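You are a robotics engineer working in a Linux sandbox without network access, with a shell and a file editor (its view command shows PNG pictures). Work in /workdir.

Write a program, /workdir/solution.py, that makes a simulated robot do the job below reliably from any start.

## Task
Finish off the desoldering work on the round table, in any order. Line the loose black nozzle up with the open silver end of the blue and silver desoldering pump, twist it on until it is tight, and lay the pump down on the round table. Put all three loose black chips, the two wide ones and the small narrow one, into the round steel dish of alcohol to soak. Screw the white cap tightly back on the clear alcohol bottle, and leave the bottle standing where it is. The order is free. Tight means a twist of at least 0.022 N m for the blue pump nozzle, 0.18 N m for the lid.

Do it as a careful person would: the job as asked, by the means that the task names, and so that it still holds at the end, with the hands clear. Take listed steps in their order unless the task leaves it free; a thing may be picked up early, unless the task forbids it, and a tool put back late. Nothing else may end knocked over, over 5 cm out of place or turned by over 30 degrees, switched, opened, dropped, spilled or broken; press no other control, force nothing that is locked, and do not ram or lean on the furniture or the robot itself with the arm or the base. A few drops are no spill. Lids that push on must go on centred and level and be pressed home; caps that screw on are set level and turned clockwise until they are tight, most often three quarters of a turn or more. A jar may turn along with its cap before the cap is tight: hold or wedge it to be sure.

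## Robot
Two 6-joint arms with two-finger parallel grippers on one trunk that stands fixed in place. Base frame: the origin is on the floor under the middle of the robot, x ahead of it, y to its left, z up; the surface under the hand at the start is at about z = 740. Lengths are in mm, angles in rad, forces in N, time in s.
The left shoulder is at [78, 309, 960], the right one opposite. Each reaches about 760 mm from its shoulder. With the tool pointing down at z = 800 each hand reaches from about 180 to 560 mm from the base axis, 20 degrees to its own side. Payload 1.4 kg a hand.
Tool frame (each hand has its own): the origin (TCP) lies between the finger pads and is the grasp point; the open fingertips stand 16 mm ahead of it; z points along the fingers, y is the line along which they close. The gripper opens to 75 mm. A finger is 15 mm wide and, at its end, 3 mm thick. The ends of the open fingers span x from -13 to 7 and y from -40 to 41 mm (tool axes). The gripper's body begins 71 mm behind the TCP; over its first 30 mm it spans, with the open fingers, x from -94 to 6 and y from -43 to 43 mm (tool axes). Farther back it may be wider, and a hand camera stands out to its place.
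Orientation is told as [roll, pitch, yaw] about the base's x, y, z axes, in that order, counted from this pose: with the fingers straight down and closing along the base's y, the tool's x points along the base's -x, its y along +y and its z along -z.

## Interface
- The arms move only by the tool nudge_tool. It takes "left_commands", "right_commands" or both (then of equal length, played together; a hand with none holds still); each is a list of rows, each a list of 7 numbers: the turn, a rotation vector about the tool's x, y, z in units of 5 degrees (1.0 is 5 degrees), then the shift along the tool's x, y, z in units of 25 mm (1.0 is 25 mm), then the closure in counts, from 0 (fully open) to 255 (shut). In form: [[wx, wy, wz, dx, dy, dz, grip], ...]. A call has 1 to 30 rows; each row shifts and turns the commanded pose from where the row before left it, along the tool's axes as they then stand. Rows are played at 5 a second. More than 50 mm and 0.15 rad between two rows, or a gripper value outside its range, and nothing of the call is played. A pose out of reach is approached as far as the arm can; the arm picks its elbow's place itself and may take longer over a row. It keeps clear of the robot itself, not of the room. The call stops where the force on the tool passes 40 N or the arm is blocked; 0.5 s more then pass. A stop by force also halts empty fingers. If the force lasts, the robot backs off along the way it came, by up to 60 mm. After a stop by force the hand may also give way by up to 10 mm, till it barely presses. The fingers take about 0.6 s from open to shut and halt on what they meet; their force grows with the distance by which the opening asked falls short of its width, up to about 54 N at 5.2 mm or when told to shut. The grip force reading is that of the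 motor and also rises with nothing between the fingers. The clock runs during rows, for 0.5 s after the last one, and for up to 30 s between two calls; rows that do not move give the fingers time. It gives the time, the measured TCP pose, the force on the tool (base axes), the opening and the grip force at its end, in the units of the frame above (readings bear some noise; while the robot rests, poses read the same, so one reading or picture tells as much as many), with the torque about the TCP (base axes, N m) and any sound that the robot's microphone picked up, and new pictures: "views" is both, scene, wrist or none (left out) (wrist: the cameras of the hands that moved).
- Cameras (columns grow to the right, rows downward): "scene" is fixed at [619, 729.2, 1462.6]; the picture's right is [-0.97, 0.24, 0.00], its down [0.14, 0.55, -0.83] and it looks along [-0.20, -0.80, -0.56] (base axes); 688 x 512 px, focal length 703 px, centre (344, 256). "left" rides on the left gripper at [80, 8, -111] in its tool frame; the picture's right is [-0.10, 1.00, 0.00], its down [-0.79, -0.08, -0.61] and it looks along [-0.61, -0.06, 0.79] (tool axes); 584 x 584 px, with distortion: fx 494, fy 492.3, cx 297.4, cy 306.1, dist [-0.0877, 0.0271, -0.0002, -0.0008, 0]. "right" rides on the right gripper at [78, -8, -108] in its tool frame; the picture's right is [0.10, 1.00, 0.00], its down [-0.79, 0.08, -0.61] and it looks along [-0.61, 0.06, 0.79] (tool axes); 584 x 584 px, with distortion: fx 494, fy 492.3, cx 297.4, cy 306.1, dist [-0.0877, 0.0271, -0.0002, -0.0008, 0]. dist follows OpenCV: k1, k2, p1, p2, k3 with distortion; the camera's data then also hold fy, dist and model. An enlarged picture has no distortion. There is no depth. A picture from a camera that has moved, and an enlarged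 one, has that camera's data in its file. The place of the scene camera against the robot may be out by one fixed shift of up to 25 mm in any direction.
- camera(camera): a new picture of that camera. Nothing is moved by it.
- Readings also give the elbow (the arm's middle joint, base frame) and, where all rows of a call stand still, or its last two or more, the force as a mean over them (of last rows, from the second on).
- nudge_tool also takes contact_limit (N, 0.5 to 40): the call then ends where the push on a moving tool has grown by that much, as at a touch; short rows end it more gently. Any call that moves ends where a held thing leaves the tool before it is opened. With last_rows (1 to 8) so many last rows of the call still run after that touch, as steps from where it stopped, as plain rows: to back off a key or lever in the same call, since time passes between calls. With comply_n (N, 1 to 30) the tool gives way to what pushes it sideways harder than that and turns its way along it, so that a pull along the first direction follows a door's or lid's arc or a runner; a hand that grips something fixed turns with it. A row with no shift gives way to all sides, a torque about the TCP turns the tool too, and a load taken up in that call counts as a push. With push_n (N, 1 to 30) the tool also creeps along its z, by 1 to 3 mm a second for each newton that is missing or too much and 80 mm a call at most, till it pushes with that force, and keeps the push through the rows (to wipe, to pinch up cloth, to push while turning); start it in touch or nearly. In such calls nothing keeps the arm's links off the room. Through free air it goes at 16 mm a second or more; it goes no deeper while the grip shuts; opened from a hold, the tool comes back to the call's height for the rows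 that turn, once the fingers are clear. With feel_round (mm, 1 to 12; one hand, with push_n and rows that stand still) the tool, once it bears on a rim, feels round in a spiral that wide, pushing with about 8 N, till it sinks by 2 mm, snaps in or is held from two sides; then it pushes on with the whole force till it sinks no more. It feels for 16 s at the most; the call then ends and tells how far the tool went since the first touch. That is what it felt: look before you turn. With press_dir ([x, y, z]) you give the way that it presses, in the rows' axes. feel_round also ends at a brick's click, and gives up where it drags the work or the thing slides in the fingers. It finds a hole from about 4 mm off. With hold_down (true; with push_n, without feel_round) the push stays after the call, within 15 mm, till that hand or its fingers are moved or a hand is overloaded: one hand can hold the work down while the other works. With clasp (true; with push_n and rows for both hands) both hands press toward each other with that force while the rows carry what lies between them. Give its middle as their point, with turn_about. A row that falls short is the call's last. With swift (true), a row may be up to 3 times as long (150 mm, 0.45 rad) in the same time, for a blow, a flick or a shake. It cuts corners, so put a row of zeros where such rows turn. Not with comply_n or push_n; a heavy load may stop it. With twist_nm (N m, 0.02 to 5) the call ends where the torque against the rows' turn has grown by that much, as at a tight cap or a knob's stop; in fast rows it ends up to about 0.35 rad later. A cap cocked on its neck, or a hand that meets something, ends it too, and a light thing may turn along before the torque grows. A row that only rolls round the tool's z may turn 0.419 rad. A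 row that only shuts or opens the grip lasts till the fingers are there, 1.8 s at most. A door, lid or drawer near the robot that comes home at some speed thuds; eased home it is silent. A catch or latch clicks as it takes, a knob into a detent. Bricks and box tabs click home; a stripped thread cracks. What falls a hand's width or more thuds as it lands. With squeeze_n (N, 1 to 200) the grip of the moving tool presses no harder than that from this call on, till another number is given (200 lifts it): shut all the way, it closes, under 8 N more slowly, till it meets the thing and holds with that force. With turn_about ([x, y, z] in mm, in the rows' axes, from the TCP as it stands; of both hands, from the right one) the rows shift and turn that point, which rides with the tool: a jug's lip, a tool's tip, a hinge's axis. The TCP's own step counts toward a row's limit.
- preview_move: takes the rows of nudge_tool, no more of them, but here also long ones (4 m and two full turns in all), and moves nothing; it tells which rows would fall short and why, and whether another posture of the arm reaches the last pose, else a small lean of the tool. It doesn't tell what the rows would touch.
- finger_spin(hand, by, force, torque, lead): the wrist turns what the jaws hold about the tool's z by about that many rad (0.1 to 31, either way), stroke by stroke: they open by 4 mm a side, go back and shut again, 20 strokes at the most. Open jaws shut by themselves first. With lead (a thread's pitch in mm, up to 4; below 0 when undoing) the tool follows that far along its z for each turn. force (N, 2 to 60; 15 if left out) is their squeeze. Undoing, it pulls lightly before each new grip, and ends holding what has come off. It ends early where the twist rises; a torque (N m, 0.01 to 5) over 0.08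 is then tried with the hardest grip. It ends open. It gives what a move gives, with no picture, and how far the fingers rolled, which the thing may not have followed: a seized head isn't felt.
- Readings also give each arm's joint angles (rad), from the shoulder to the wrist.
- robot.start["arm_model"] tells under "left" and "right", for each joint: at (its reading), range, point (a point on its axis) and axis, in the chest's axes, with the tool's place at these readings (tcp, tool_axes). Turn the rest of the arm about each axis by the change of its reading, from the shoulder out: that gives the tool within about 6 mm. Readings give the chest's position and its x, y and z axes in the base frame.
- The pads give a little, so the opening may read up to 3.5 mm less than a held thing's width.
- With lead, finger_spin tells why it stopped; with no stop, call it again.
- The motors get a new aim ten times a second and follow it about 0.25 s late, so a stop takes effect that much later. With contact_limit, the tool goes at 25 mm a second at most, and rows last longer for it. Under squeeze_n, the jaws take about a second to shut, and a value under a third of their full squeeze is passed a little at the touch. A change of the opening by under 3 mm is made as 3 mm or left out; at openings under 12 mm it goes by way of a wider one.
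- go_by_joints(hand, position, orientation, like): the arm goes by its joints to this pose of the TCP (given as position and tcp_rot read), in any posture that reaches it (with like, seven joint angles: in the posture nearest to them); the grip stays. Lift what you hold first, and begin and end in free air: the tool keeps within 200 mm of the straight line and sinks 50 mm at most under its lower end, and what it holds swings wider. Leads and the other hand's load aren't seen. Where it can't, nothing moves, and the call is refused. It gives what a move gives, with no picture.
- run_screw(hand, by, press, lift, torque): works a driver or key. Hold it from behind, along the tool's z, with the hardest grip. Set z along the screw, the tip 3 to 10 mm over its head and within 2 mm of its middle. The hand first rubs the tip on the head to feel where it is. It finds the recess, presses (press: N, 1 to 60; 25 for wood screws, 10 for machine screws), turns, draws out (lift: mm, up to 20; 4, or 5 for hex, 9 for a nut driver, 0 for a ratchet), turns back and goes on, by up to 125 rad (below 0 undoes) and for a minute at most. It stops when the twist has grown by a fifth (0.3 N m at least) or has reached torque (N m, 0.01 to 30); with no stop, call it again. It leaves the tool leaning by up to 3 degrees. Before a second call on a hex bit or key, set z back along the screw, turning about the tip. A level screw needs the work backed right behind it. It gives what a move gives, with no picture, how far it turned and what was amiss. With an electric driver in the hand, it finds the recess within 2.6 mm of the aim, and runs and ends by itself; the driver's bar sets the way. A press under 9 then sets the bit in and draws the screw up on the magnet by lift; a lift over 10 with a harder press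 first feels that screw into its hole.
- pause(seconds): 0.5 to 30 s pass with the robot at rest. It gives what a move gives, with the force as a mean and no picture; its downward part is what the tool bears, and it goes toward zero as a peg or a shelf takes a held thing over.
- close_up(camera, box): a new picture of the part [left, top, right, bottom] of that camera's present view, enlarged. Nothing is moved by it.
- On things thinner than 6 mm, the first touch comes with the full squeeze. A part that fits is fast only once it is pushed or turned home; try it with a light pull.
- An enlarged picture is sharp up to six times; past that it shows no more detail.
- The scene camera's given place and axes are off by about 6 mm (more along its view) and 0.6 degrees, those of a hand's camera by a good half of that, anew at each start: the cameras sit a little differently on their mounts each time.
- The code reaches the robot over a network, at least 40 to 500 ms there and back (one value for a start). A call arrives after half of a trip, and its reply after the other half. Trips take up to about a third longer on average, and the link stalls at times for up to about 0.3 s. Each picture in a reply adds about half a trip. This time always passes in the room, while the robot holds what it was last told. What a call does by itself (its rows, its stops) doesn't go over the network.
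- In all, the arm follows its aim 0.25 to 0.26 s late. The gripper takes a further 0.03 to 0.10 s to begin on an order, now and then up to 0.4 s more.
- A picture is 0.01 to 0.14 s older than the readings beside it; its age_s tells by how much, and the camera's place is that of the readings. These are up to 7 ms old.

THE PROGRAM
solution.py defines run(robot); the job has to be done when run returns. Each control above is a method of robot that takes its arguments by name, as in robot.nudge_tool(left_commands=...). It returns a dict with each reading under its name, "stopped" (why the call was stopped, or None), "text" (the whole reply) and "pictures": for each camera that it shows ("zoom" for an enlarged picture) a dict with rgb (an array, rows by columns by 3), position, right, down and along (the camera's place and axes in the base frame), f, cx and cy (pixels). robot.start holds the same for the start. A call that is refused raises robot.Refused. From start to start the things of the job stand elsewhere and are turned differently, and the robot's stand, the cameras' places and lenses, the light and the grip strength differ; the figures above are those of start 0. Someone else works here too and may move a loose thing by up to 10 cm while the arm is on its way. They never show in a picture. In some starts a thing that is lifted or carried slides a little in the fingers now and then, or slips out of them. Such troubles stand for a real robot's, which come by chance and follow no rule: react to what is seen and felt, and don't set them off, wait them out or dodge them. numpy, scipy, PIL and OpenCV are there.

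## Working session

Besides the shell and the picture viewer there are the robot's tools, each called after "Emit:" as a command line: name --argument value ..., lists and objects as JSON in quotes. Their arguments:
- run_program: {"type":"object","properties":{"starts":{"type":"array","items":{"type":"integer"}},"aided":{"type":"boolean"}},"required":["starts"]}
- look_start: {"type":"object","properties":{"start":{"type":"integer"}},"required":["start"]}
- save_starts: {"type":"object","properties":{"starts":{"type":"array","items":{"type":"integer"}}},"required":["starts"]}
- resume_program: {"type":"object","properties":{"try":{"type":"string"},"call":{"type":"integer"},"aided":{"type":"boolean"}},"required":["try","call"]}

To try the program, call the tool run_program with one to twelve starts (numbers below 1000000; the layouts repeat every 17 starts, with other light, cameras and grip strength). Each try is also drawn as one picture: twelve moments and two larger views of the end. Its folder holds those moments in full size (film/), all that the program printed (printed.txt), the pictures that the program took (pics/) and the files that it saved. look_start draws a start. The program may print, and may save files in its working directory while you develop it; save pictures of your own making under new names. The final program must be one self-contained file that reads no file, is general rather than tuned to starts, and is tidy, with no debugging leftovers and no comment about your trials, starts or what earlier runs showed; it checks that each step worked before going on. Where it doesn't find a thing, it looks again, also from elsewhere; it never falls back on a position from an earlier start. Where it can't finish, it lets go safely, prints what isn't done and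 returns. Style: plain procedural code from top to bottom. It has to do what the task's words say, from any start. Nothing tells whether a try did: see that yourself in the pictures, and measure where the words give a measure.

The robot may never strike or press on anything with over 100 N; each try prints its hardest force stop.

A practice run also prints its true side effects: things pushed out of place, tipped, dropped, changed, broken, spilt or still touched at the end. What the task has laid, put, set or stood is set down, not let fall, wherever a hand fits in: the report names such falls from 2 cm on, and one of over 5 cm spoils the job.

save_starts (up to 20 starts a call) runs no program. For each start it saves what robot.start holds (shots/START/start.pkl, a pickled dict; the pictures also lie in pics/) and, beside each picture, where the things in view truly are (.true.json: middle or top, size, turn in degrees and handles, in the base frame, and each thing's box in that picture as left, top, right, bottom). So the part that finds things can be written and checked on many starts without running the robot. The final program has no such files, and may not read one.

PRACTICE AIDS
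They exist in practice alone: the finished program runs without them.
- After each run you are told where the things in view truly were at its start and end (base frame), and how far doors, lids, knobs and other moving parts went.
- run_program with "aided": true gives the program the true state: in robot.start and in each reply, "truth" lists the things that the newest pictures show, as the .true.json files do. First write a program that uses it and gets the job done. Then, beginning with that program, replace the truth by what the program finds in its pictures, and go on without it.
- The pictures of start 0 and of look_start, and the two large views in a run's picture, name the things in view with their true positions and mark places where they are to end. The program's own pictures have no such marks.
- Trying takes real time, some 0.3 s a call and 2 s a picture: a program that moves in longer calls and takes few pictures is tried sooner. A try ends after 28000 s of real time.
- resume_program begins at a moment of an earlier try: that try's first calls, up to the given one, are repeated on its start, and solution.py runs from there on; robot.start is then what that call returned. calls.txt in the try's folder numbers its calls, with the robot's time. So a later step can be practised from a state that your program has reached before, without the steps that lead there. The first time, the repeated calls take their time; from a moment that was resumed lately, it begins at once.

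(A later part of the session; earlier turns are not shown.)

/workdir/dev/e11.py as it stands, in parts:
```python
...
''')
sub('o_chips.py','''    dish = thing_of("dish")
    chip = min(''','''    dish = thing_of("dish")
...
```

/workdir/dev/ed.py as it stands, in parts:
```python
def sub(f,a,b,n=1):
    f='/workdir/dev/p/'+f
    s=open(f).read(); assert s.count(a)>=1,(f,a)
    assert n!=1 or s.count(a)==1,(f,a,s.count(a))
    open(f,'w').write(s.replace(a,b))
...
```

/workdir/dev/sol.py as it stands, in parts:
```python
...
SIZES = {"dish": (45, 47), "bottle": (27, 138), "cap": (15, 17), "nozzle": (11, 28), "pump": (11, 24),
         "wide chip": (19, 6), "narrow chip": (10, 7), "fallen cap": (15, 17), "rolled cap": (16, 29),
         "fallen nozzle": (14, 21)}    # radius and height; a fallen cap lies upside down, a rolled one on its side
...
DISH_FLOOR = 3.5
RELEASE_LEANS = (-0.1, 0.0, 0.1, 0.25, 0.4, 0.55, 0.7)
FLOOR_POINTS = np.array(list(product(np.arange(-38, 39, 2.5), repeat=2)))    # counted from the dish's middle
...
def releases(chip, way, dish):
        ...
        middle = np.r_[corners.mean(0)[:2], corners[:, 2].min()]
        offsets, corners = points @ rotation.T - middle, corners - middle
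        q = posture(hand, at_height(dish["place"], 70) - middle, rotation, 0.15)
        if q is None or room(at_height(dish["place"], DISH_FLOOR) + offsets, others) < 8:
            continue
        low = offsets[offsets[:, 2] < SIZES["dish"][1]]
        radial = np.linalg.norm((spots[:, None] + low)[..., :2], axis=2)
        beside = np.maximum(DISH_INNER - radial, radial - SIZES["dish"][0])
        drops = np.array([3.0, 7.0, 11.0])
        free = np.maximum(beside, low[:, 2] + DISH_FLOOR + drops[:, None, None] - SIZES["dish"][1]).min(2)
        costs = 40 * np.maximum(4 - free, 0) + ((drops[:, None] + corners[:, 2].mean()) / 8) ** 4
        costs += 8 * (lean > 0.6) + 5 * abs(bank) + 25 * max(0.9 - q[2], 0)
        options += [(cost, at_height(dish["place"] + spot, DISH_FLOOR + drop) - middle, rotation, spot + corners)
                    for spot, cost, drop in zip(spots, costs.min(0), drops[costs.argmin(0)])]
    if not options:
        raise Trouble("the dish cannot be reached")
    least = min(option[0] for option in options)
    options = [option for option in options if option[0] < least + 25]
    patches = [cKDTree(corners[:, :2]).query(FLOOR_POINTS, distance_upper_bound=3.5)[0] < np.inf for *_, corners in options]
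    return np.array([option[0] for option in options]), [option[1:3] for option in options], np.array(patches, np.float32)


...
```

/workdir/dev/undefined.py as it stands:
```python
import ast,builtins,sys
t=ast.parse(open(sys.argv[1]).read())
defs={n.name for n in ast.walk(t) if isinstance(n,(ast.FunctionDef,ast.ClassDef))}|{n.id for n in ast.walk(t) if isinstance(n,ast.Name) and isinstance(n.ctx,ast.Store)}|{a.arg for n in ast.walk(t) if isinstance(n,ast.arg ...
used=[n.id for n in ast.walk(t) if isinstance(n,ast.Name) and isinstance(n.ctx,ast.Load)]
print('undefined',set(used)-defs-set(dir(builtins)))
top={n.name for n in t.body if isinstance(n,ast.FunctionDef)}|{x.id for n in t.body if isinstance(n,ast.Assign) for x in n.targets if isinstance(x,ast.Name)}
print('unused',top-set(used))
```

View /tmp/m.png

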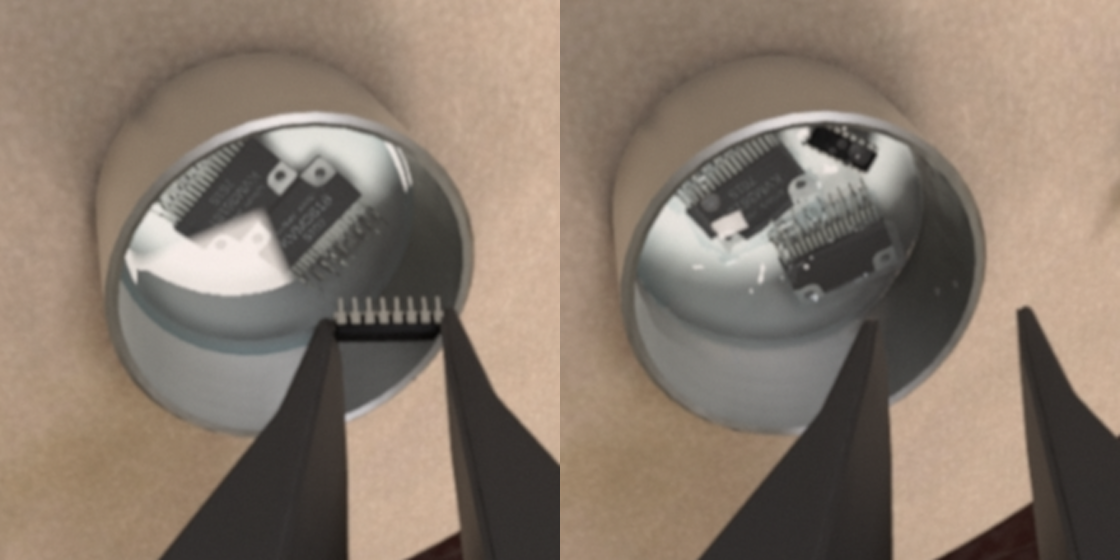

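```bash
cd /workdir/dev; python3 t96.py | sort -n | sed -E 's/ pl[-0-9.]+| q[0-9.]+//g' > /tmp/old.txt; python3 - <<'E'
from ed import *
sub('o_chips.py','''        drops = np.array([3.0, 7.0, 11.0])
        free = np.maximum(beside, low[:, 2] + DISH_FLOOR + drops[:, None, None] - SIZES["dish"][1]).min(2)
        costs = 40 * np.maximum(4 - free, 0) + ((drops[:, None] + corners[:, 2].mean()) / 8) ** 4
''','''        free = np.maximum(beside, low[:, 2] + DISH_FLOOR + DROPS[:, None, None] - SIZES["dish"][1]).min(2)
        costs = 40 * np.maximum(4 - free, 0) + ((DROPS[:, None] + corners[:, 2].mean()) / 8) ** 4
''')
sub('o_chips.py','drops[costs.argmin(0)]','DROPS[costs.argmin(0)]')
sub('o_chips.py','''RELEASE_LEANS =''','''DROPS = np.array([7.5, 11.0])      # heights over the floor for letting go: the fingers stay above the chips lying there
RELEASE_LEANS =''')
E
cat p/[a-w]_*.py > sol.py; python3 t96.py | sort -n | sed -E 's/ pl[-0-9.]+| q[0-9.]+//g' > /tmp/new.txt; for f in old new; do echo $f; python3 - $f <<'E'
import re,sys,numpy as np
t=open(f'/tmp/{sys.argv[1]}.txt').read()
for k in ('ov','w','fall'):
    a=np.array([float(x) for x in re.findall(r' '+k+r'(-?[0-9.]+)',t)]).reshape(-1,3); print(k,a.mean(0).round(2),a.min(0),a.max(0))
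E
done; grep -hE "touch (left|right) (wide|narrow) chip" ../runs/045*/trace.txt | sed -E 's/.*miss \[([^]]*)\] foot \[([^]]*)\].*/\1 \2/' | tr ',' ' ' | awk '$6<760 && $3<20 {print $3}' | awk 'NR%2==0' | sort -n | tr '\n' ' '
```

```text
old
ov [0.   0.03 0.08] [0. 0. 0.] [0.   0.12 0.29]
w [4.28 4.45 4.34] [3.9 3.8 3.6] [5.4 5.4 5.6]
fall [10.76 10.59 11.82] [9. 8. 9.] [14. 14. 16.]
new
ov [0.   0.04 0.09] [0. 0. 0.] [0.   0.16 0.29]
w [4.36 4.51 4.35] [4.  3.8 3.9] [5.4 5.6 5.1]
fall [11.59 10.94 11.18] [10. 10.  9.] [14. 14. 13.]
-2.4 -0.43 -0.19 -0.19 -0.07 -0.03 0.04 0.1 0.16 0.4 0.54 0.7 0.8 0.96 1.1 1.2 1.4 1.4 1.5 1.5 1.7 1.8 2.4 2.5 2.6 2.7 3.2 3.6 
```

```bash
cd /workdir; cmp solution.py dev/final2.py && echo same; wc -l solution.py; diff -r dev/p dev/p_final2; ls; cat dev/build.sh
```

```text
same
1993 solution.py
diff -r dev/p/o_chips.py dev/p_final2/o_chips.py
5d4
< DROPS = np.array([7.5, 11.0])      # heights over the floor for letting go: the fingers stay above the chips lying there
45,46c44,46
<         free = np.maximum(beside, low[:, 2] + DISH_FLOOR + DROPS[:, None, None] - SIZES["dish"][1]).min(2)
<         costs = 40 * np.maximum(4 - free, 0) + ((DROPS[:, None] + corners[:, 2].mean()) / 8) ** 4
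---
>         drops = np.array([3.0, 7.0, 11.0])
>         free = np.maximum(beside, low[:, 2] + DISH_FLOOR + drops[:, None, None] - SIZES["dish"][1]).min(2)
>         costs = 40 * np.maximum(4 - free, 0) + ((drops[:, None] + corners[:, 2].mean()) / 8) ** 4
49c49
<                     for spot, cost, drop in zip(spots, costs.min(0), DROPS[costs.argmin(0)])]
---
>                     for spot, cost, drop in zip(spots, costs.min(0), drops[costs.argmin(0)])]
__pycache__
dev
pics
runs
shots
solution.py
start0
#!/bin/bash
# build.sh experiment.py : parts + logging + experiment -> solution.py
cd /workdir/dev; cat p/[a-w]_*.py p/y_log.py "$@" > ../solution.py; cat p/[a-w]_*.py > sol.py
```

```bash
cd /workdir; cat dev/p/o_chips.py
```

```text
# ---------------------------------------------------------------- the chips

DISH_INNER = 41.0
DISH_FLOOR = 3.5
DROPS = np.array([7.5, 11.0])      # heights over the floor for letting go: the fingers stay above the chips lying there
RELEASE_LEANS = (-0.1, 0.0, 0.1, 0.25, 0.4, 0.55, 0.7)
FLOOR_POINTS = np.array(list(product(np.arange(-38, 39, 2.5), repeat=2)))    # counted from the dish's middle
OVERLAP = 120 / len(FLOOR_POINTS)    # the cost of one chip lying on another


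def chip_points(chip):
    half, low, high = CHIP_OUTLINES[chip["kind"]]
    along, across = heading(chip["yaw"]), heading(chip["yaw"] + np.pi / 2)
    return np.array([chip["place"] + x * along + y * across
                     for x, y in product(np.linspace(-half, half, 7), np.linspace(low, high, 7))])


def chip_ways(chip, dish):
    """The ways to take a chip, best by its ends, with a hand that also reaches the dish; and their costs."""
    return [(cost + 12 * crosswise(chip, way), way) for cost, way in every_way(chip)
            if norm((dish["place"] - arms[way[0]]["points"][0])[:2]) < 515 + 170 * way[2]]


def releases(chip, way, dish):
    """The best poses low in the dish and clear of its wall at which a chip that is held in a way can be let go.

    Returns their costs, the poses, and for each the points of the dish's floor that the chip will cover.
    """
    hand, (position, rotation) = way[0], grasp_pose(chip, way)
    in_hand = (chip_points(chip) - position) @ rotation
    points = np.vstack([hand_points(span(chip, way) + 5), in_hand])
    spots = np.array([radius * heading(angle) for radius in (2, 7, 12, 16, 20, 24) for angle in np.arange(24) * np.pi / 12])
    options, others = [], obstacles(dish)
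    for roll, lean, bank in product(np.linspace(-1.9, 1.9, 15), RELEASE_LEANS, (0.0, -0.17, 0.17, -0.34, 0.34)):
        rotation = attitude(bearing(hand, dish["place"]) + roll, lean) @ turn([bank, 0, 0])
        corners = in_hand @ rotation.T
        middle = np.r_[corners.mean(0)[:2], corners[:, 2].min()]
        offsets, corners = points @ rotation.T - middle, corners - middle
        q = posture(hand, at_height(dish["place"], 70) - middle, rotation, 0.15)
        if q is None or room(at_height(dish["place"], DISH_FLOOR) + offsets, others) < 8:
            continue
        low = offsets[offsets[:, 2] < SIZES["dish"][1]]
        radial = np.linalg.norm((spots[:, None] + low)[..., :2], axis=2)
        beside = np.maximum(DISH_INNER - radial, radial - SIZES["dish"][0])
        free = np.maximum(beside, low[:, 2] + DISH_FLOOR + DROPS[:, None, None] - SIZES["dish"][1]).min(2)
        costs = 40 * np.maximum(4 - free, 0) + ((DROPS[:, None] + corners[:, 2].mean()) / 8) ** 4
        costs += 8 * (lean > 0.6) + 5 * abs(bank) + 25 * max(0.9 - q[2], 0)
        options += [(cost, at_height(dish["place"] + spot, DISH_FLOOR + drop) - middle, rotation, spot + corners)
                    for spot, cost, drop in zip(spots, costs.min(0), DROPS[costs.argmin(0)])]
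    if not options:
        raise Trouble("the dish cannot be reached")
    least = min(option[0] for option in options)
    options = [option for option in options if option[0] < least + 25]
    patches = [cKDTree(corners[:, :2]).query(FLOOR_POINTS, distance_upper_bound=3.5)[0] < np.inf for *_, corners in options]
    return np.array([option[0] for option in options]), [option[1:3] for option in options], np.array(patches, np.float32)


def plan_release(chip, dish):
    """A pose from which a held chip comes to lie beside the others and leaves room for a wide one still to come.

    Also returns the points of the dish's floor that the chip will cover.
    """
    hand = chip["way"][0]
    costs, poses, patches = releases(chip, chip["way"], dish)
    costs += OVERLAP * patches @ state["soaking"] / patches.mean(1)
    for other in state["things"]:
        cost, way = cheapest(other, chip_ways(other, dish)) if other["kind"] == "wide chip" else (np.inf, None)
        if cost < np.inf:
            later_costs, _, later_patches = releases(other, way, dish)
            costs += (later_costs + OVERLAP * (patches + state["soaking"]) @ later_patches.T / later_patches.mean(1)).min(1)
    for best in np.argsort(costs):
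        position, rotation = poses[best]
        points = placed_at(hand_points(chip["width"] + 6), position, rotation)
        if room(points, obstacles(dish)) > 8 and posture(hand, position + 65 * UP, rotation) is not None:
            return position, rotation, patches[best]
    raise Trouble("the dish cannot be reached")


def check_left_in_dish(hand, dish):
    """Over the dish again: it must still stand where the hand went into it, and the fingers must be empty."""
    sight(hand, dish)
    set_grip(hand, 0, 10)
    if opening(hand) > 3:
        set_grip(hand, opening(hand) + PLAY)
        raise Trouble("the chip clung to the fingers")


def note_soaking(kind):
    state["carried"].remove(kind)
    state["sought"].remove(kind)


def soak_chip(kind):
    """Take the handiest chip of a kind off the table and let it go low in the dish."""
    dish = thing_of("dish")
    if kind in state["carried"] and not on_table(kind):
        print(f"The {kind} that was on its way into the dish is not on the table: it is taken to lie in the dish.")
        return note_soaking(kind)
    chip = min(things_of(kind), key=lambda chip: cheapest(chip, chip_ways(chip, dish))[0])
    way = best_way(chip, chip_ways(chip, dish))
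    hand = way[0]
    pick_up(chip, way)
    position, rotation, patch = plan_release(chip, dish)
    before = dish["place"]
    state["carried"].append(kind)
    travel(hand, position + 65 * UP, rotation)
    sight(hand, dish)
    position = position + dish["place"] - before
    settle(hand, position + 50 * UP, rotation, 1.5)
    line(hand, position + 25 * UP, rotation, 8)
    settle(hand, position + 20 * UP, rotation, 1.5, 2)
    line(hand, position + 4 * UP, rotation, 8, touching=True)
    line(hand, position - UP, rotation, 2, touching=True)
    check_arrival(hand, position, 12)
    let_go(hand, chip["width"] + 6)
    state["soaking"] += patch
    line(hand, position + 65 * UP, rotation, 10)
    check_left_in_dish(hand, dish)
    note_soaking(kind)


def soak_wide_chip():
    soak_chip("wide chip")


def soak_narrow_chip():
    soak_chip("narrow chip")
```

```bash
cd /workdir/dev; ./build.sh; python3 undefined.py sol.py; python3 -c "open('../solution.py','w').write(open('sol.py').read().rstrip('\n')+'\n')"; cp ../solution.py final3.py; cp -r p p_final3; diff final2.py final3.py; sed -n 1,520p ../solution.py
```

```text
undefined set()
unused set()
1811a1812
> DROPS = np.array([7.5, 11.0])      # heights over the floor for letting go: the fingers stay above the chips lying there
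1851,1853c1852,1853
<         drops = np.array([3.0, 7.0, 11.0])
<         free = np.maximum(beside, low[:, 2] + DISH_FLOOR + drops[:, None, None] - SIZES["dish"][1]).min(2)
<         costs = 40 * np.maximum(4 - free, 0) + ((drops[:, None] + corners[:, 2].mean()) / 8) ** 4
---
>         free = np.maximum(beside, low[:, 2] + DISH_FLOOR + DROPS[:, None, None] - SIZES["dish"][1]).min(2)
>         costs = 40 * np.maximum(4 - free, 0) + ((DROPS[:, None] + corners[:, 2].mean()) / 8) ** 4
1856c1856
<                     for spot, cost, drop in zip(spots, costs.min(0), drops[costs.argmin(0)])]
---
>                     for spot, cost, drop in zip(spots, costs.min(0), DROPS[costs.argmin(0)])]
"""Finish off the desoldering work: chips into the dish, nozzle on the pump, cap on the bottle.

The arms' readings are several degrees off, so every hand picture is matched against the
weave of the tablecloth as the scene camera sees it.  That gives the true pose of the hand.
All places below are in that table frame, in mm; angles are in rad.
"""
from itertools import product

import cv2
import numpy as np
from scipy.optimize import least_squares
from scipy.spatial import cKDTree
from scipy.spatial.transform import Rotation

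HANDS = ("left", "right")
TABLE_Z = 740.0
TABLE_RADIUS = 283.0
CLEAR_Z = 945.0                    # height of the TCP at which the fingers pass over everything
TIP = 16.0                         # the fingertips stand this far ahead of the TCP
UP = np.array([0.0, 0.0, 1.0])
TOOL_DOWN = np.diag([-1.0, 1.0, -1.0])
JOINTS = [0, 1, 3, 4, 5, 6]        # the readings' third joint is fixed
SAG = np.radians([0.0, 0.05, 0.05, 0.7, 0.6, 0.3])    # usual give of each joint per N m

state = {}                         # the robot, its latest readings, the table and the things
arms = {}                          # for each hand: its model, calibration and last command


class Trouble(Exception):
    """A step did not work out."""


# ---------------------------------------------------------------- geometry

def norm(v):
    return float(np.linalg.norm(v))


def unit(v):
    return np.asarray(v, float) / norm(v)


def turn(rotvec):
    return cv2.Rodrigues(np.asarray(rotvec, float))[0]


def rotvec_of(matrix):
    return Rotation.from_matrix(matrix).as_rotvec()


def orthonormal(matrix):
    u, _, vt = np.linalg.svd(matrix)
    return u @ vt


def attitude(yaw, lean=0.0):
    """Tool axes: turned by yaw, the fingers leaning away from the camera's side by lean."""
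    return turn([0, 0, yaw]) @ turn([0, -lean, 0]) @ TOOL_DOWN


def heading(angle):
    return np.array([np.cos(angle), np.sin(angle), 0.0])


def wrap(angle):
    return (angle + np.pi) % (2 * np.pi) - np.pi


def at_height(point, height):
    return np.array([point[0], point[1], TABLE_Z + height])


# ---------------------------------------------------------------- arm model

def load_arm(hand, start):
    model = start["arm_model"][hand]
    chest = np.array(start["chest position"], float)
    axes = np.array(model["axis"], float)[JOINTS]
    camera = make_view(start["pictures"][hand])
    position, rotation = read_pose(hand, start)
    arm = dict(at=np.array(model["at"])[JOINTS], limits=np.array(model["range"])[JOINTS],
               points=np.array(model["point"])[JOINTS] + chest,
               axes=axes / np.linalg.norm(axes, axis=1)[:, None],
               tcp=np.array(model["tcp"]) + chest, tool=orthonormal(np.array(model["tool_axes"]).T),
               eye=rotation.T @ (camera["C"] - position), eye_axes=rotation.T @ camera["R"],
               offsets=np.zeros(6), sag=SAG.copy(), shift=np.zeros(3),
               fix=(np.zeros(3), np.zeros(3)), grip=0, held=None)
    arm["limits"][2, 0] = 0.5    # the elbow stays bent
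    arms[hand] = arm
    arm["aim"] = read_joints(hand)


def chain(hand, q):
    """The tool's place and axes, and each joint's point and axis, at the joint angles q."""
    arm = arms[hand]
    rotation, shift, points, axes = np.eye(3), np.zeros(3), [], []
    for point, axis, angle in zip(arm["points"], arm["axes"], q - arm["at"]):
        points.append(rotation @ point + shift)
        axes.append(rotation @ axis)
        step = turn(axis * angle)
        shift = shift + rotation @ (point - step @ point)
        rotation = rotation @ step
    return rotation @ arm["tcp"] + shift, rotation @ arm["tool"], np.array(points), np.array(axes)


def gravity_torques(hand, q):
    position, rotation, points, axes = chain(hand, q)
    middles = np.array([(points[1] + points[2]) / 2, (points[2] + points[3]) / 2, points[4],
                        points[5], position + rotation @ [-44, 0, -90]])
    weights = np.array([1.5, 1.0, 0.45, 0.4, 0.7]) * 9.81e-3
    torques = np.zeros(6)
    for j in range(1, 6):
        lever = weights[j - 1:] @ (middles[j - 1:] - points[j])
        torques[j] = axes[j, 1] * lever[0] - axes[j, 0] * lever[1]
    return torques


def true_chain(hand, q):
    """As chain, but where the arm truly stands when its joints read q."""
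    arm = arms[hand]
    position, rotation, points, axes = chain(hand, q + arm["offsets"] + arm["sag"] * gravity_torques(hand, q))
    shift = arm["shift"] + arm["fix"][0]
    return position + shift, turn(arm["fix"][1]) @ rotation, points + shift, axes


def solve_joints(hand, position, rotation, q, model=true_chain, steps=40, margin=0.0):
    """Joint readings near q that bring the tool to a pose, and by how much (mm) they miss it."""
    low, high = (arms[hand]["limits"] + [margin, -margin]).T
    for _ in range(steps):
        here, axes_here, points, axes = model(hand, q)
        error = np.r_[position - here, 200 * cv2.Rodrigues(rotation @ axes_here.T)[0].ravel()]
        if norm(error) < 0.02:
            break
        jacobian = np.vstack([np.cross(axes, here - points).T, 200 * axes.T])
        pull = jacobian.T @ error
        jacobian *= ((q > low) | (pull > 0)) & ((q < high) | (pull < 0))
        step = np.linalg.solve(jacobian.T @ jacobian + 50 * np.eye(6), jacobian.T @ error)
        moved = np.clip(q + step * min(1.0, 0.4 / np.abs(step).max()), low, high)
        if np.abs(moved - q).max() < 1e-4:
            break
        q = moved
    return q, norm(error)


def bearing(hand, point):
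    """The direction from an arm's base to a point."""
    base = arms[hand]["points"][0]
    return np.arctan2(point[1] - base[1], point[0] - base[0])


def posture(hand, position, rotation, margin=0.06):
    """Joint readings for a pose, well inside their ranges, or None."""
    side = 1.0 if hand == "right" else -1.0
    towards = bearing(hand, position)
    roll = wrap(towards - np.arctan2(-rotation[0, 1], rotation[1, 1]))
    seed = np.array([side * towards, 0.7, 1.3, 1.0, np.pi / 2, np.clip(side * roll, -2, 2)])
    q, miss = solve_joints(hand, position, rotation, seed)
    low, high = arms[hand]["limits"].T
    return q if miss < 0.3 and np.all(q > low + margin) and np.all(q < high - margin) else None


def read_pose(hand, readings):
    rotation = Rotation.from_euler("xyz", readings[hand + "_tcp_rot"]).as_matrix() @ TOOL_DOWN
    return np.array(readings[hand + "_position"], float), rotation


def read_joints(hand):
    """The joint readings, refined by the finer reading of the tool's place."""
    q = np.array(state["readings"][hand + "_joint angles"], float)[JOINTS]
    return solve_joints(hand, *read_pose(hand, state["readings"]), q, chain, steps=2, margin=-0.5)[0]


def tool_pose(hand):
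    return true_chain(hand, read_joints(hand))[:2]


def other_than(hand):
    return HANDS[hand == "left"]


def opening(hand):
    return state["readings"][hand + "_grip_width"]


# ---------------------------------------------------------------- moving

FRICTION = np.array([2.2, 10.0, 3.2, 2.0, 2.5, 2.3]) * 1e-3    # how far a moving joint trails its command


def call(name, **arguments):
    reply = getattr(state["robot"], name)(**arguments)
    state["readings"].update({key: value for key, value in reply.items() if key != "pictures"})
    return reply


def rows_through(hand, aims):
    """Rows for nudge_tool that lead the command through a list of joint angles."""
    rows = []
    position, rotation = chain(hand, arms[hand]["aim"])[:2]
    for q in aims:
        next_position, next_rotation = chain(hand, q)[:2]
        spin = rotvec_of(rotation.T @ next_rotation)
        parts = int(max(norm(spin) / 0.145, norm(next_position - position) / 48)) + 1
        for _ in range(parts):
            shift = rotation.T @ (next_position - position) / parts
            rows.append([*map(float, spin / parts / np.radians(5)), *map(float, shift / 25), arms[hand]["grip"]])
            rotation = rotation @ turn(spin / parts)
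        position, rotation = next_position, next_rotation
    return rows


def play(hand, path, touching=False, **options):
    """Lead the joints through a list of readings.  Returns True if a twist_nm among the options ended it.

    The command runs ahead by what friction holds back.  What a hand in free air still misses
    at the end goes into the estimate of where its command stands.
    """
    drive, aims = np.zeros(6), []
    for before, q in zip([read_joints(hand), *path], path):
        drive = np.clip(drive + (q - before) / 0.002, -1, 1)
        aims.append(q + FRICTION * drive)
    rows = rows_through(hand, aims)
    for first in range(0, len(rows), 30):
        stopped = call("nudge_tool", **{hand + "_commands": rows[first:first + 30]}, **options)["stopped"]
        if stopped:
            break
    miss = read_joints(hand) - path[-1]
    share = 0.0 if touching else 0.5 if np.abs(miss).max() < 0.03 else 1.0
    arms[hand]["aim"] = read_joints(hand) if stopped else aims[-1] + share * miss
    for holder in HANDS:
        check_hold(holder)
    if stopped and "torque" not in stopped:
        raise Trouble(f"the {hand} arm was stopped: {stopped}")
    return bool(stopped)


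def check_hold(hand):
    thing = arms[hand]["held"]
    if thing and opening(hand) < thing["width"] - 4:
        arms[hand]["held"] = None
        raise Trouble(f"the {thing['kind']} slipped out of the {hand} hand")


def forget_fix(hand):
    """Drop the correction that the last picture gave; it only holds near where that was taken."""
    arms[hand]["fix"] = (np.zeros(3), np.zeros(3))


def swing(hand, q, pace=1.0):
    """Go by the joints to the readings q, through free air."""
    begin = read_joints(hand)
    distance = norm(chain(hand, q)[0] - chain(hand, begin)[0])
    count = int(max(distance / 35, np.abs(q - begin).max() / 0.11) / pace) + 2
    shares = np.linspace(0, 1, count + 1)[1:]
    forget_fix(hand)
    play(hand, [begin + (q - begin) * (s + (1 - np.cos(np.pi * s)) / 2) / 2 for s in shares])


def line(hand, position, rotation=None, step=15.0, touching=False):
    """Move the tool straight to a pose, by rows of about step mm."""
    q = read_joints(hand)
    begin, begin_rotation = true_chain(hand, q)[:2]
    spin = np.zeros(3) if rotation is None else rotvec_of(rotation @ begin_rotation.T)
    count = int(max(norm(position - begin) / step, norm(spin) / 0.1)) + 1
    path = []
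    for share in np.linspace(0, 1, count + 1)[1:]:
        q = solve_joints(hand, begin + share * (position - begin), turn(share * spin) @ begin_rotation, q)[0]
        path.append(q)
    play(hand, path, touching)


def settle(hand, position, rotation, tolerance=1.2, tries=5):
    """Correct the tool in free air until it stands at a pose, asking for less after so many tries.

    A stretched arm scatters round its aim; one that keeps missing on the same side is blocked.
    """
    misses = []
    for slack in [0] * tries + [2, 3, 4, 6, 6, 6]:
        here, axes = tool_pose(hand)
        misses.append(position - here)
        if norm(misses[-1]) < tolerance + slack and norm(rotvec_of(rotation @ axes.T)) < 0.02 + 0.01 * slack:
            return
        if len(misses) > 3 and misses[-1] @ misses[-2] > 8 ** 2:
            break
        line(hand, position, rotation, 8)
    check_arrival(hand, position, 8)


def check_arrival(hand, position, slack):
    if norm(tool_pose(hand)[0] - position) > slack:
        raise Trouble(f"the {hand} hand did not get where it was sent")


def set_grip(hand, width, squeeze=200):
    """Open or shut the fingers to a width in mm."""
    arms[hand]["grip"] = int(round(np.clip(255 * (1 - width / 75), 0, 255)))
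    if call("nudge_tool", **{hand + "_commands": [[0, 0, 0, 0, 0, 0, arms[hand]["grip"]]]}, squeeze_n=squeeze)["stopped"]:
        arms[hand]["aim"] = read_joints(hand)


# ---------------------------------------------------------------- pictures

def make_view(picture):
    axes = orthonormal(np.array([picture["right"], picture["down"], picture["along"]], float).T)
    lens = np.array([[picture["f"], 0, picture["cx"]], [0, picture.get("fy", picture["f"]), picture["cy"]], [0, 0, 1.0]])
    return dict(rgb=np.ascontiguousarray(picture["rgb"]), C=np.array(picture["position"], float), R=axes,
                K=lens, dist=np.array(picture.get("dist", np.zeros(5)), float))


def project(view, points):
    local = (points - view["C"]) @ view["R"]
    depth = np.maximum(local[..., 2], 1e-3)
    x, y = local[..., 0] / depth, local[..., 1] / depth
    k1, k2, p1, p2, _ = view["dist"]
    if k1:
        r2 = np.minimum(x * x + y * y, 2.0)
        scale = 1 + k1 * r2 + k2 * r2 * r2
        x, y = (x * scale + 2 * p1 * x * y + p2 * (r2 + 2 * x * x),
                y * scale + p1 * (r2 + 2 * y * y) + 2 * p2 * x * y)
    lens = view["K"]
    return np.stack([lens[0, 0] * x + lens[0, 2], lens[1, 1] * y + lens[1, 2]], -1)


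def rays(view, pixels):
    flat = cv2.undistortPoints(np.array(pixels, float).reshape(-1, 1, 2), view["K"], view["dist"]).reshape(-1, 2)
    return np.c_[flat, np.ones(len(flat))] @ view["R"].T


def on_level(view, pixels, height=0.0):
    """Where the rays through pixels meet the level plane at a height over the table."""
    directions = rays(view, pixels)
    return view["C"] + directions * ((TABLE_Z + height - view["C"][2]) / directions[:, 2])[:, None]


def sample(view, points, image=None):
    """The picture's values at a two-dimensional array of points in space."""
    pixels = project(view, points).astype(np.float32)
    return cv2.remap(view["rgb"] if image is None else image, pixels[..., 0], pixels[..., 1], cv2.INTER_LINEAR)


def level_grid(corner, shape, pitch, height=0.0):
    grid = np.empty((*shape, 3), np.float32)
    grid[..., 0] = (corner[0] + pitch * np.arange(shape[0]))[:, None]
    grid[..., 1] = corner[1] + pitch * np.arange(shape[1])
    grid[..., 2] = TABLE_Z + height
    return grid


def displaced(view, change):
    """A view whose camera is shifted by change[:3] and turned by change[3:] mm at 300 mm."""
    return dict(view, C=view["C"] + change[:3], R=turn(change[3:] / 300) @ view["R"])


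def blur(image, sigma):
    return cv2.GaussianBlur(image, (0, 0), sigma)


def scene_view(box=None):
    if box is None:
        view = make_view(call("camera", camera="scene")["pictures"]["scene"])
    else:
        view = make_view(call("close_up", camera="scene", box=[int(v) for v in box])["pictures"]["zoom"])
    return dict(view, C=state["scene"]["C"], R=state["scene"]["R"])


def scene_close_up(middle, reach):
    """An enlarged scene picture of everything within reach of a point."""
    whole = state["scene"]
    rows, columns = whole["rgb"].shape[:2]
    half = reach * whole["K"][0, 0] / norm(middle - whole["C"]) * np.array([1.0, rows / columns])
    centre = np.clip(project(whole, middle), half, [columns, rows] - half)
    return scene_view([*(centre - half), *(centre + half)])


def hand_view(hand, box=None):
    """A new picture of a hand's camera, placed by the calibrated arm model."""
    if box is None:
        view = make_view(call("camera", camera=hand)["pictures"][hand])
    else:
        view = make_view(call("close_up", camera=hand, box=[int(v) for v in box])["pictures"]["zoom"])
    return dict(view, **camera_pose(hand, *tool_pose(hand)), hand=hand, q=read_joints(hand), width=opening(hand))


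def camera_pose(hand, position, rotation):
    return dict(C=position + rotation @ arms[hand]["eye"], R=rotation @ arms[hand]["eye_axes"])


# ---------------------------------------------------------------- the hand's true pose, from the tablecloth

MAP_PITCH = 0.6
MAP_SIZE = 1200
PATCH = 18


def weave(rgb):
    """The cloth's fine mottle at unit contrast in a picture of the table's plane, and where it shows."""
    colour = rgb.astype(np.float32)
    grey = np.log(colour.mean(2) + 5)
    smooth = blur(colour, 1.7)
    plain = np.abs(blur(grey, 1.5) - blur(grey, 4.2)) < 0.06
    cloth = plain & (smooth.mean(2) > 45) & (smooth[..., 0] > smooth[..., 2])
    cloth = cv2.erode(cloth.astype(np.uint8), np.ones((5, 5))).astype(np.float32)

    def local_mean(image, sigma):
        return blur(image * cloth, sigma) / (blur(cloth, sigma) + 1e-4)

    fine = (local_mean(grey, 0.85) - local_mean(grey, 4.2)) * cloth
    return fine / np.sqrt(local_mean(fine * fine, 6.5) + 1e-6) * cloth, cloth


def build_map(views):
    """Lay the weave of the views together; later views replace earlier ones."""
    corner = state["table"][:2] - MAP_SIZE * MAP_PITCH / 2
    grid = level_grid(corner, (MAP_SIZE, MAP_SIZE), MAP_PITCH)
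    pattern, known = np.zeros((2, MAP_SIZE, MAP_SIZE), np.float32)
    for view in views:
        fine, cloth = weave(sample(view, grid))
        pattern, known = np.where(cloth > 0, fine, pattern), np.maximum(known, cloth)
    state["map"] = dict(grid=grid, pattern=pattern, known=known)


def match_patches(view, search, most):
    """Points of the table as the view places them, and where the map has the same weave."""
    grid, pattern, known = (state["map"][key] for key in ("grid", "pattern", "known"))
    shown = np.argwhere((sample(view, grid[::8, ::8]).max(2) > 45) & (known[::8, ::8] > 0)) * 8
    if len(shown) < 40:
        return np.zeros((0, 3)), np.zeros((0, 3))
    border = PATCH + search
    low, high = np.maximum(shown.min(0), search), np.minimum(shown.max(0), MAP_SIZE - search)
    fine, cloth = weave(sample(view, grid[low[0]:high[0], low[1]:high[1]]))
    cover = cv2.blur(cloth, (2 * PATCH, 2 * PATCH))[PATCH:-PATCH:16, PATCH:-PATCH:16]
    places = np.argwhere(cover > 0.75) * 16 + PATCH
    seen, mapped = [], []
    for i, j in places[np.unique(np.linspace(0, len(places) - 1, min(most, len(places))).astype(int))]:
        a, b = low + (i, j)
        score = cv2.matchTemplate(pattern[a - border:a + border, b - border:b + border],
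                                  fine[i - PATCH:i + PATCH, j - PATCH:j + PATCH], cv2.TM_CCORR)
        k, m = np.unravel_index(score.argmax(), score.shape)
        if score[k, m] > 0.25 * (2 * PATCH) ** 2 and 0 < min(k, m) and max(k, m) < 2 * search:
            shift = [k + peak_offset(*score[k - 1:k + 2, m]) - search, m + peak_offset(*score[k, m - 1:m + 2]) - search, 0]
            seen.append(grid[a, b])
            mapped.append(grid[a, b] + MAP_PITCH * np.array(shift))
    return np.array(seen, float).reshape(-1, 3), np.array(mapped, float).reshape(-1, 3)


def peak_offset(before, peak, after):
    return 0.5 * (after - before) / max(2 * peak - after - before, 1e-9)


def fit_camera(view, points, pixels):
    """The view with its camera placed so that the points fall on the pixels, and what is left over."""
    fit = least_squares(lambda x: np.r_[(project(displaced(view, x), points) - pixels).ravel(), x * 0.02],
                        np.zeros(6), loss="soft_l1", f_scale=0.3)
    return displaced(view, fit.x), fit.fun[:-6]


def register(view, rough=False):
    """The view with its camera placed by the weave, or None if too little of that is matched."""
    stages = [(100, 2.5, 90), (12, 1.5, 150), (3, 1.0, 250)] if rough else [(20, 1.2, 100), (3, 0.5, 250)]
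    for search, tolerance, most in stages:
        seen, mapped = match_patches(view, search, most)
        if len(seen) < 15:
            return None
        agree = cv2.findHomography(seen[:, :2], mapped[:, :2], cv2.RANSAC, tolerance, maxIters=5000)[1].ravel() > 0
        if agree.sum() < 12:
            return None
        points, pixels = mapped[agree], project(view, seen[agree])
        view = fit_camera(view, points, pixels)[0]
    return dict(view, points=points, pixels=pixels) if len(points) >= 25 else None


def look(hand):
    """Take a hand picture and correct the hand's pose by it."""
    arm = arms[hand]
    view = hand_view(hand)
    placed = register(view)
    if placed is None or np.linalg.eigvalsh(np.cov(placed["points"][:, :2].T))[0] < 12 ** 2:
        return view
    position, rotation = tool_pose(hand)
    seen_rotation = placed["R"] @ arm["eye_axes"].T
    seen_position = placed["C"] - seen_rotation @ arm["eye"]
    arm["fix"] = (arm["fix"][0] + seen_position - position,
                  rotvec_of(seen_rotation @ rotation.T @ turn(arm["fix"][1])))
    return placed


# ---------------------------------------------------------------- survey and calibration

def find_table(view):
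    """The middle of the round table, from the largest even patch of cloth that a scene picture shows."""
    corner, pitch = np.array([0.0, -600.0]), 3.0
    colour = blur(sample(view, level_grid(corner, (400, 400), pitch)).astype(np.float32), 1) + 1
    warmth = np.log(colour[..., 0] / colour[..., 2])
    light = colour.mean(2) > 0.6 * np.percentile(colour.mean(2), 93)
    cloth = cv2.morphologyEx((light & (warmth < 0.5)).astype(np.uint8), cv2.MORPH_CLOSE, np.ones((9, 9)))
    inside = cv2.circle(np.zeros((241, 241), np.float32), (120, 120), 100, 1, -1)
    outside = cv2.circle(np.zeros((241, 241), np.float32), (120, 120), 112, 1, 16)
    score = cv2.filter2D(cloth.astype(np.float32), -1, inside - outside, borderType=cv2.BORDER_CONSTANT)
    return at_height(corner + pitch * np.array(np.unravel_index(score.argmax(), score.shape)), 0)


def viewing_posture(hand, point, roll, height, lean=0.0, bank=0.0):
    """Joint readings from which the hand's camera has a point of the table in the clear part of its picture."""
    yaw = bearing(hand, point) + roll
    for extra in np.arange(0.0, 0.9, 0.1):
        for ahead in (0.4, 0.55):
            rotation = attitude(yaw, lean + extra) @ turn([bank, 0, 0])
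            sight = rotation @ [-np.sin(ahead), 0, np.cos(ahead)]
            eye = point + sight * height / sight[2]
            position = eye - rotation @ arms[hand]["eye"]
            q = posture(hand, position, rotation)
            if q is not None and position[2] >= CLEAR_Z - 15:
                return q
    return None


def survey_views(hand, detour=0):
    """Pictures of the hand's side of the table from well differing postures; each detour takes other ones."""
    side = 1.0 if hand == "left" else -1.0
    stations = [(-50, 200, 0.0, 320, -0.2, 0.0), (-140, 150, -1.3, 320, 0.0, 0.0), (-170, 60, 0.0, 380, -0.1, 0.2),
```

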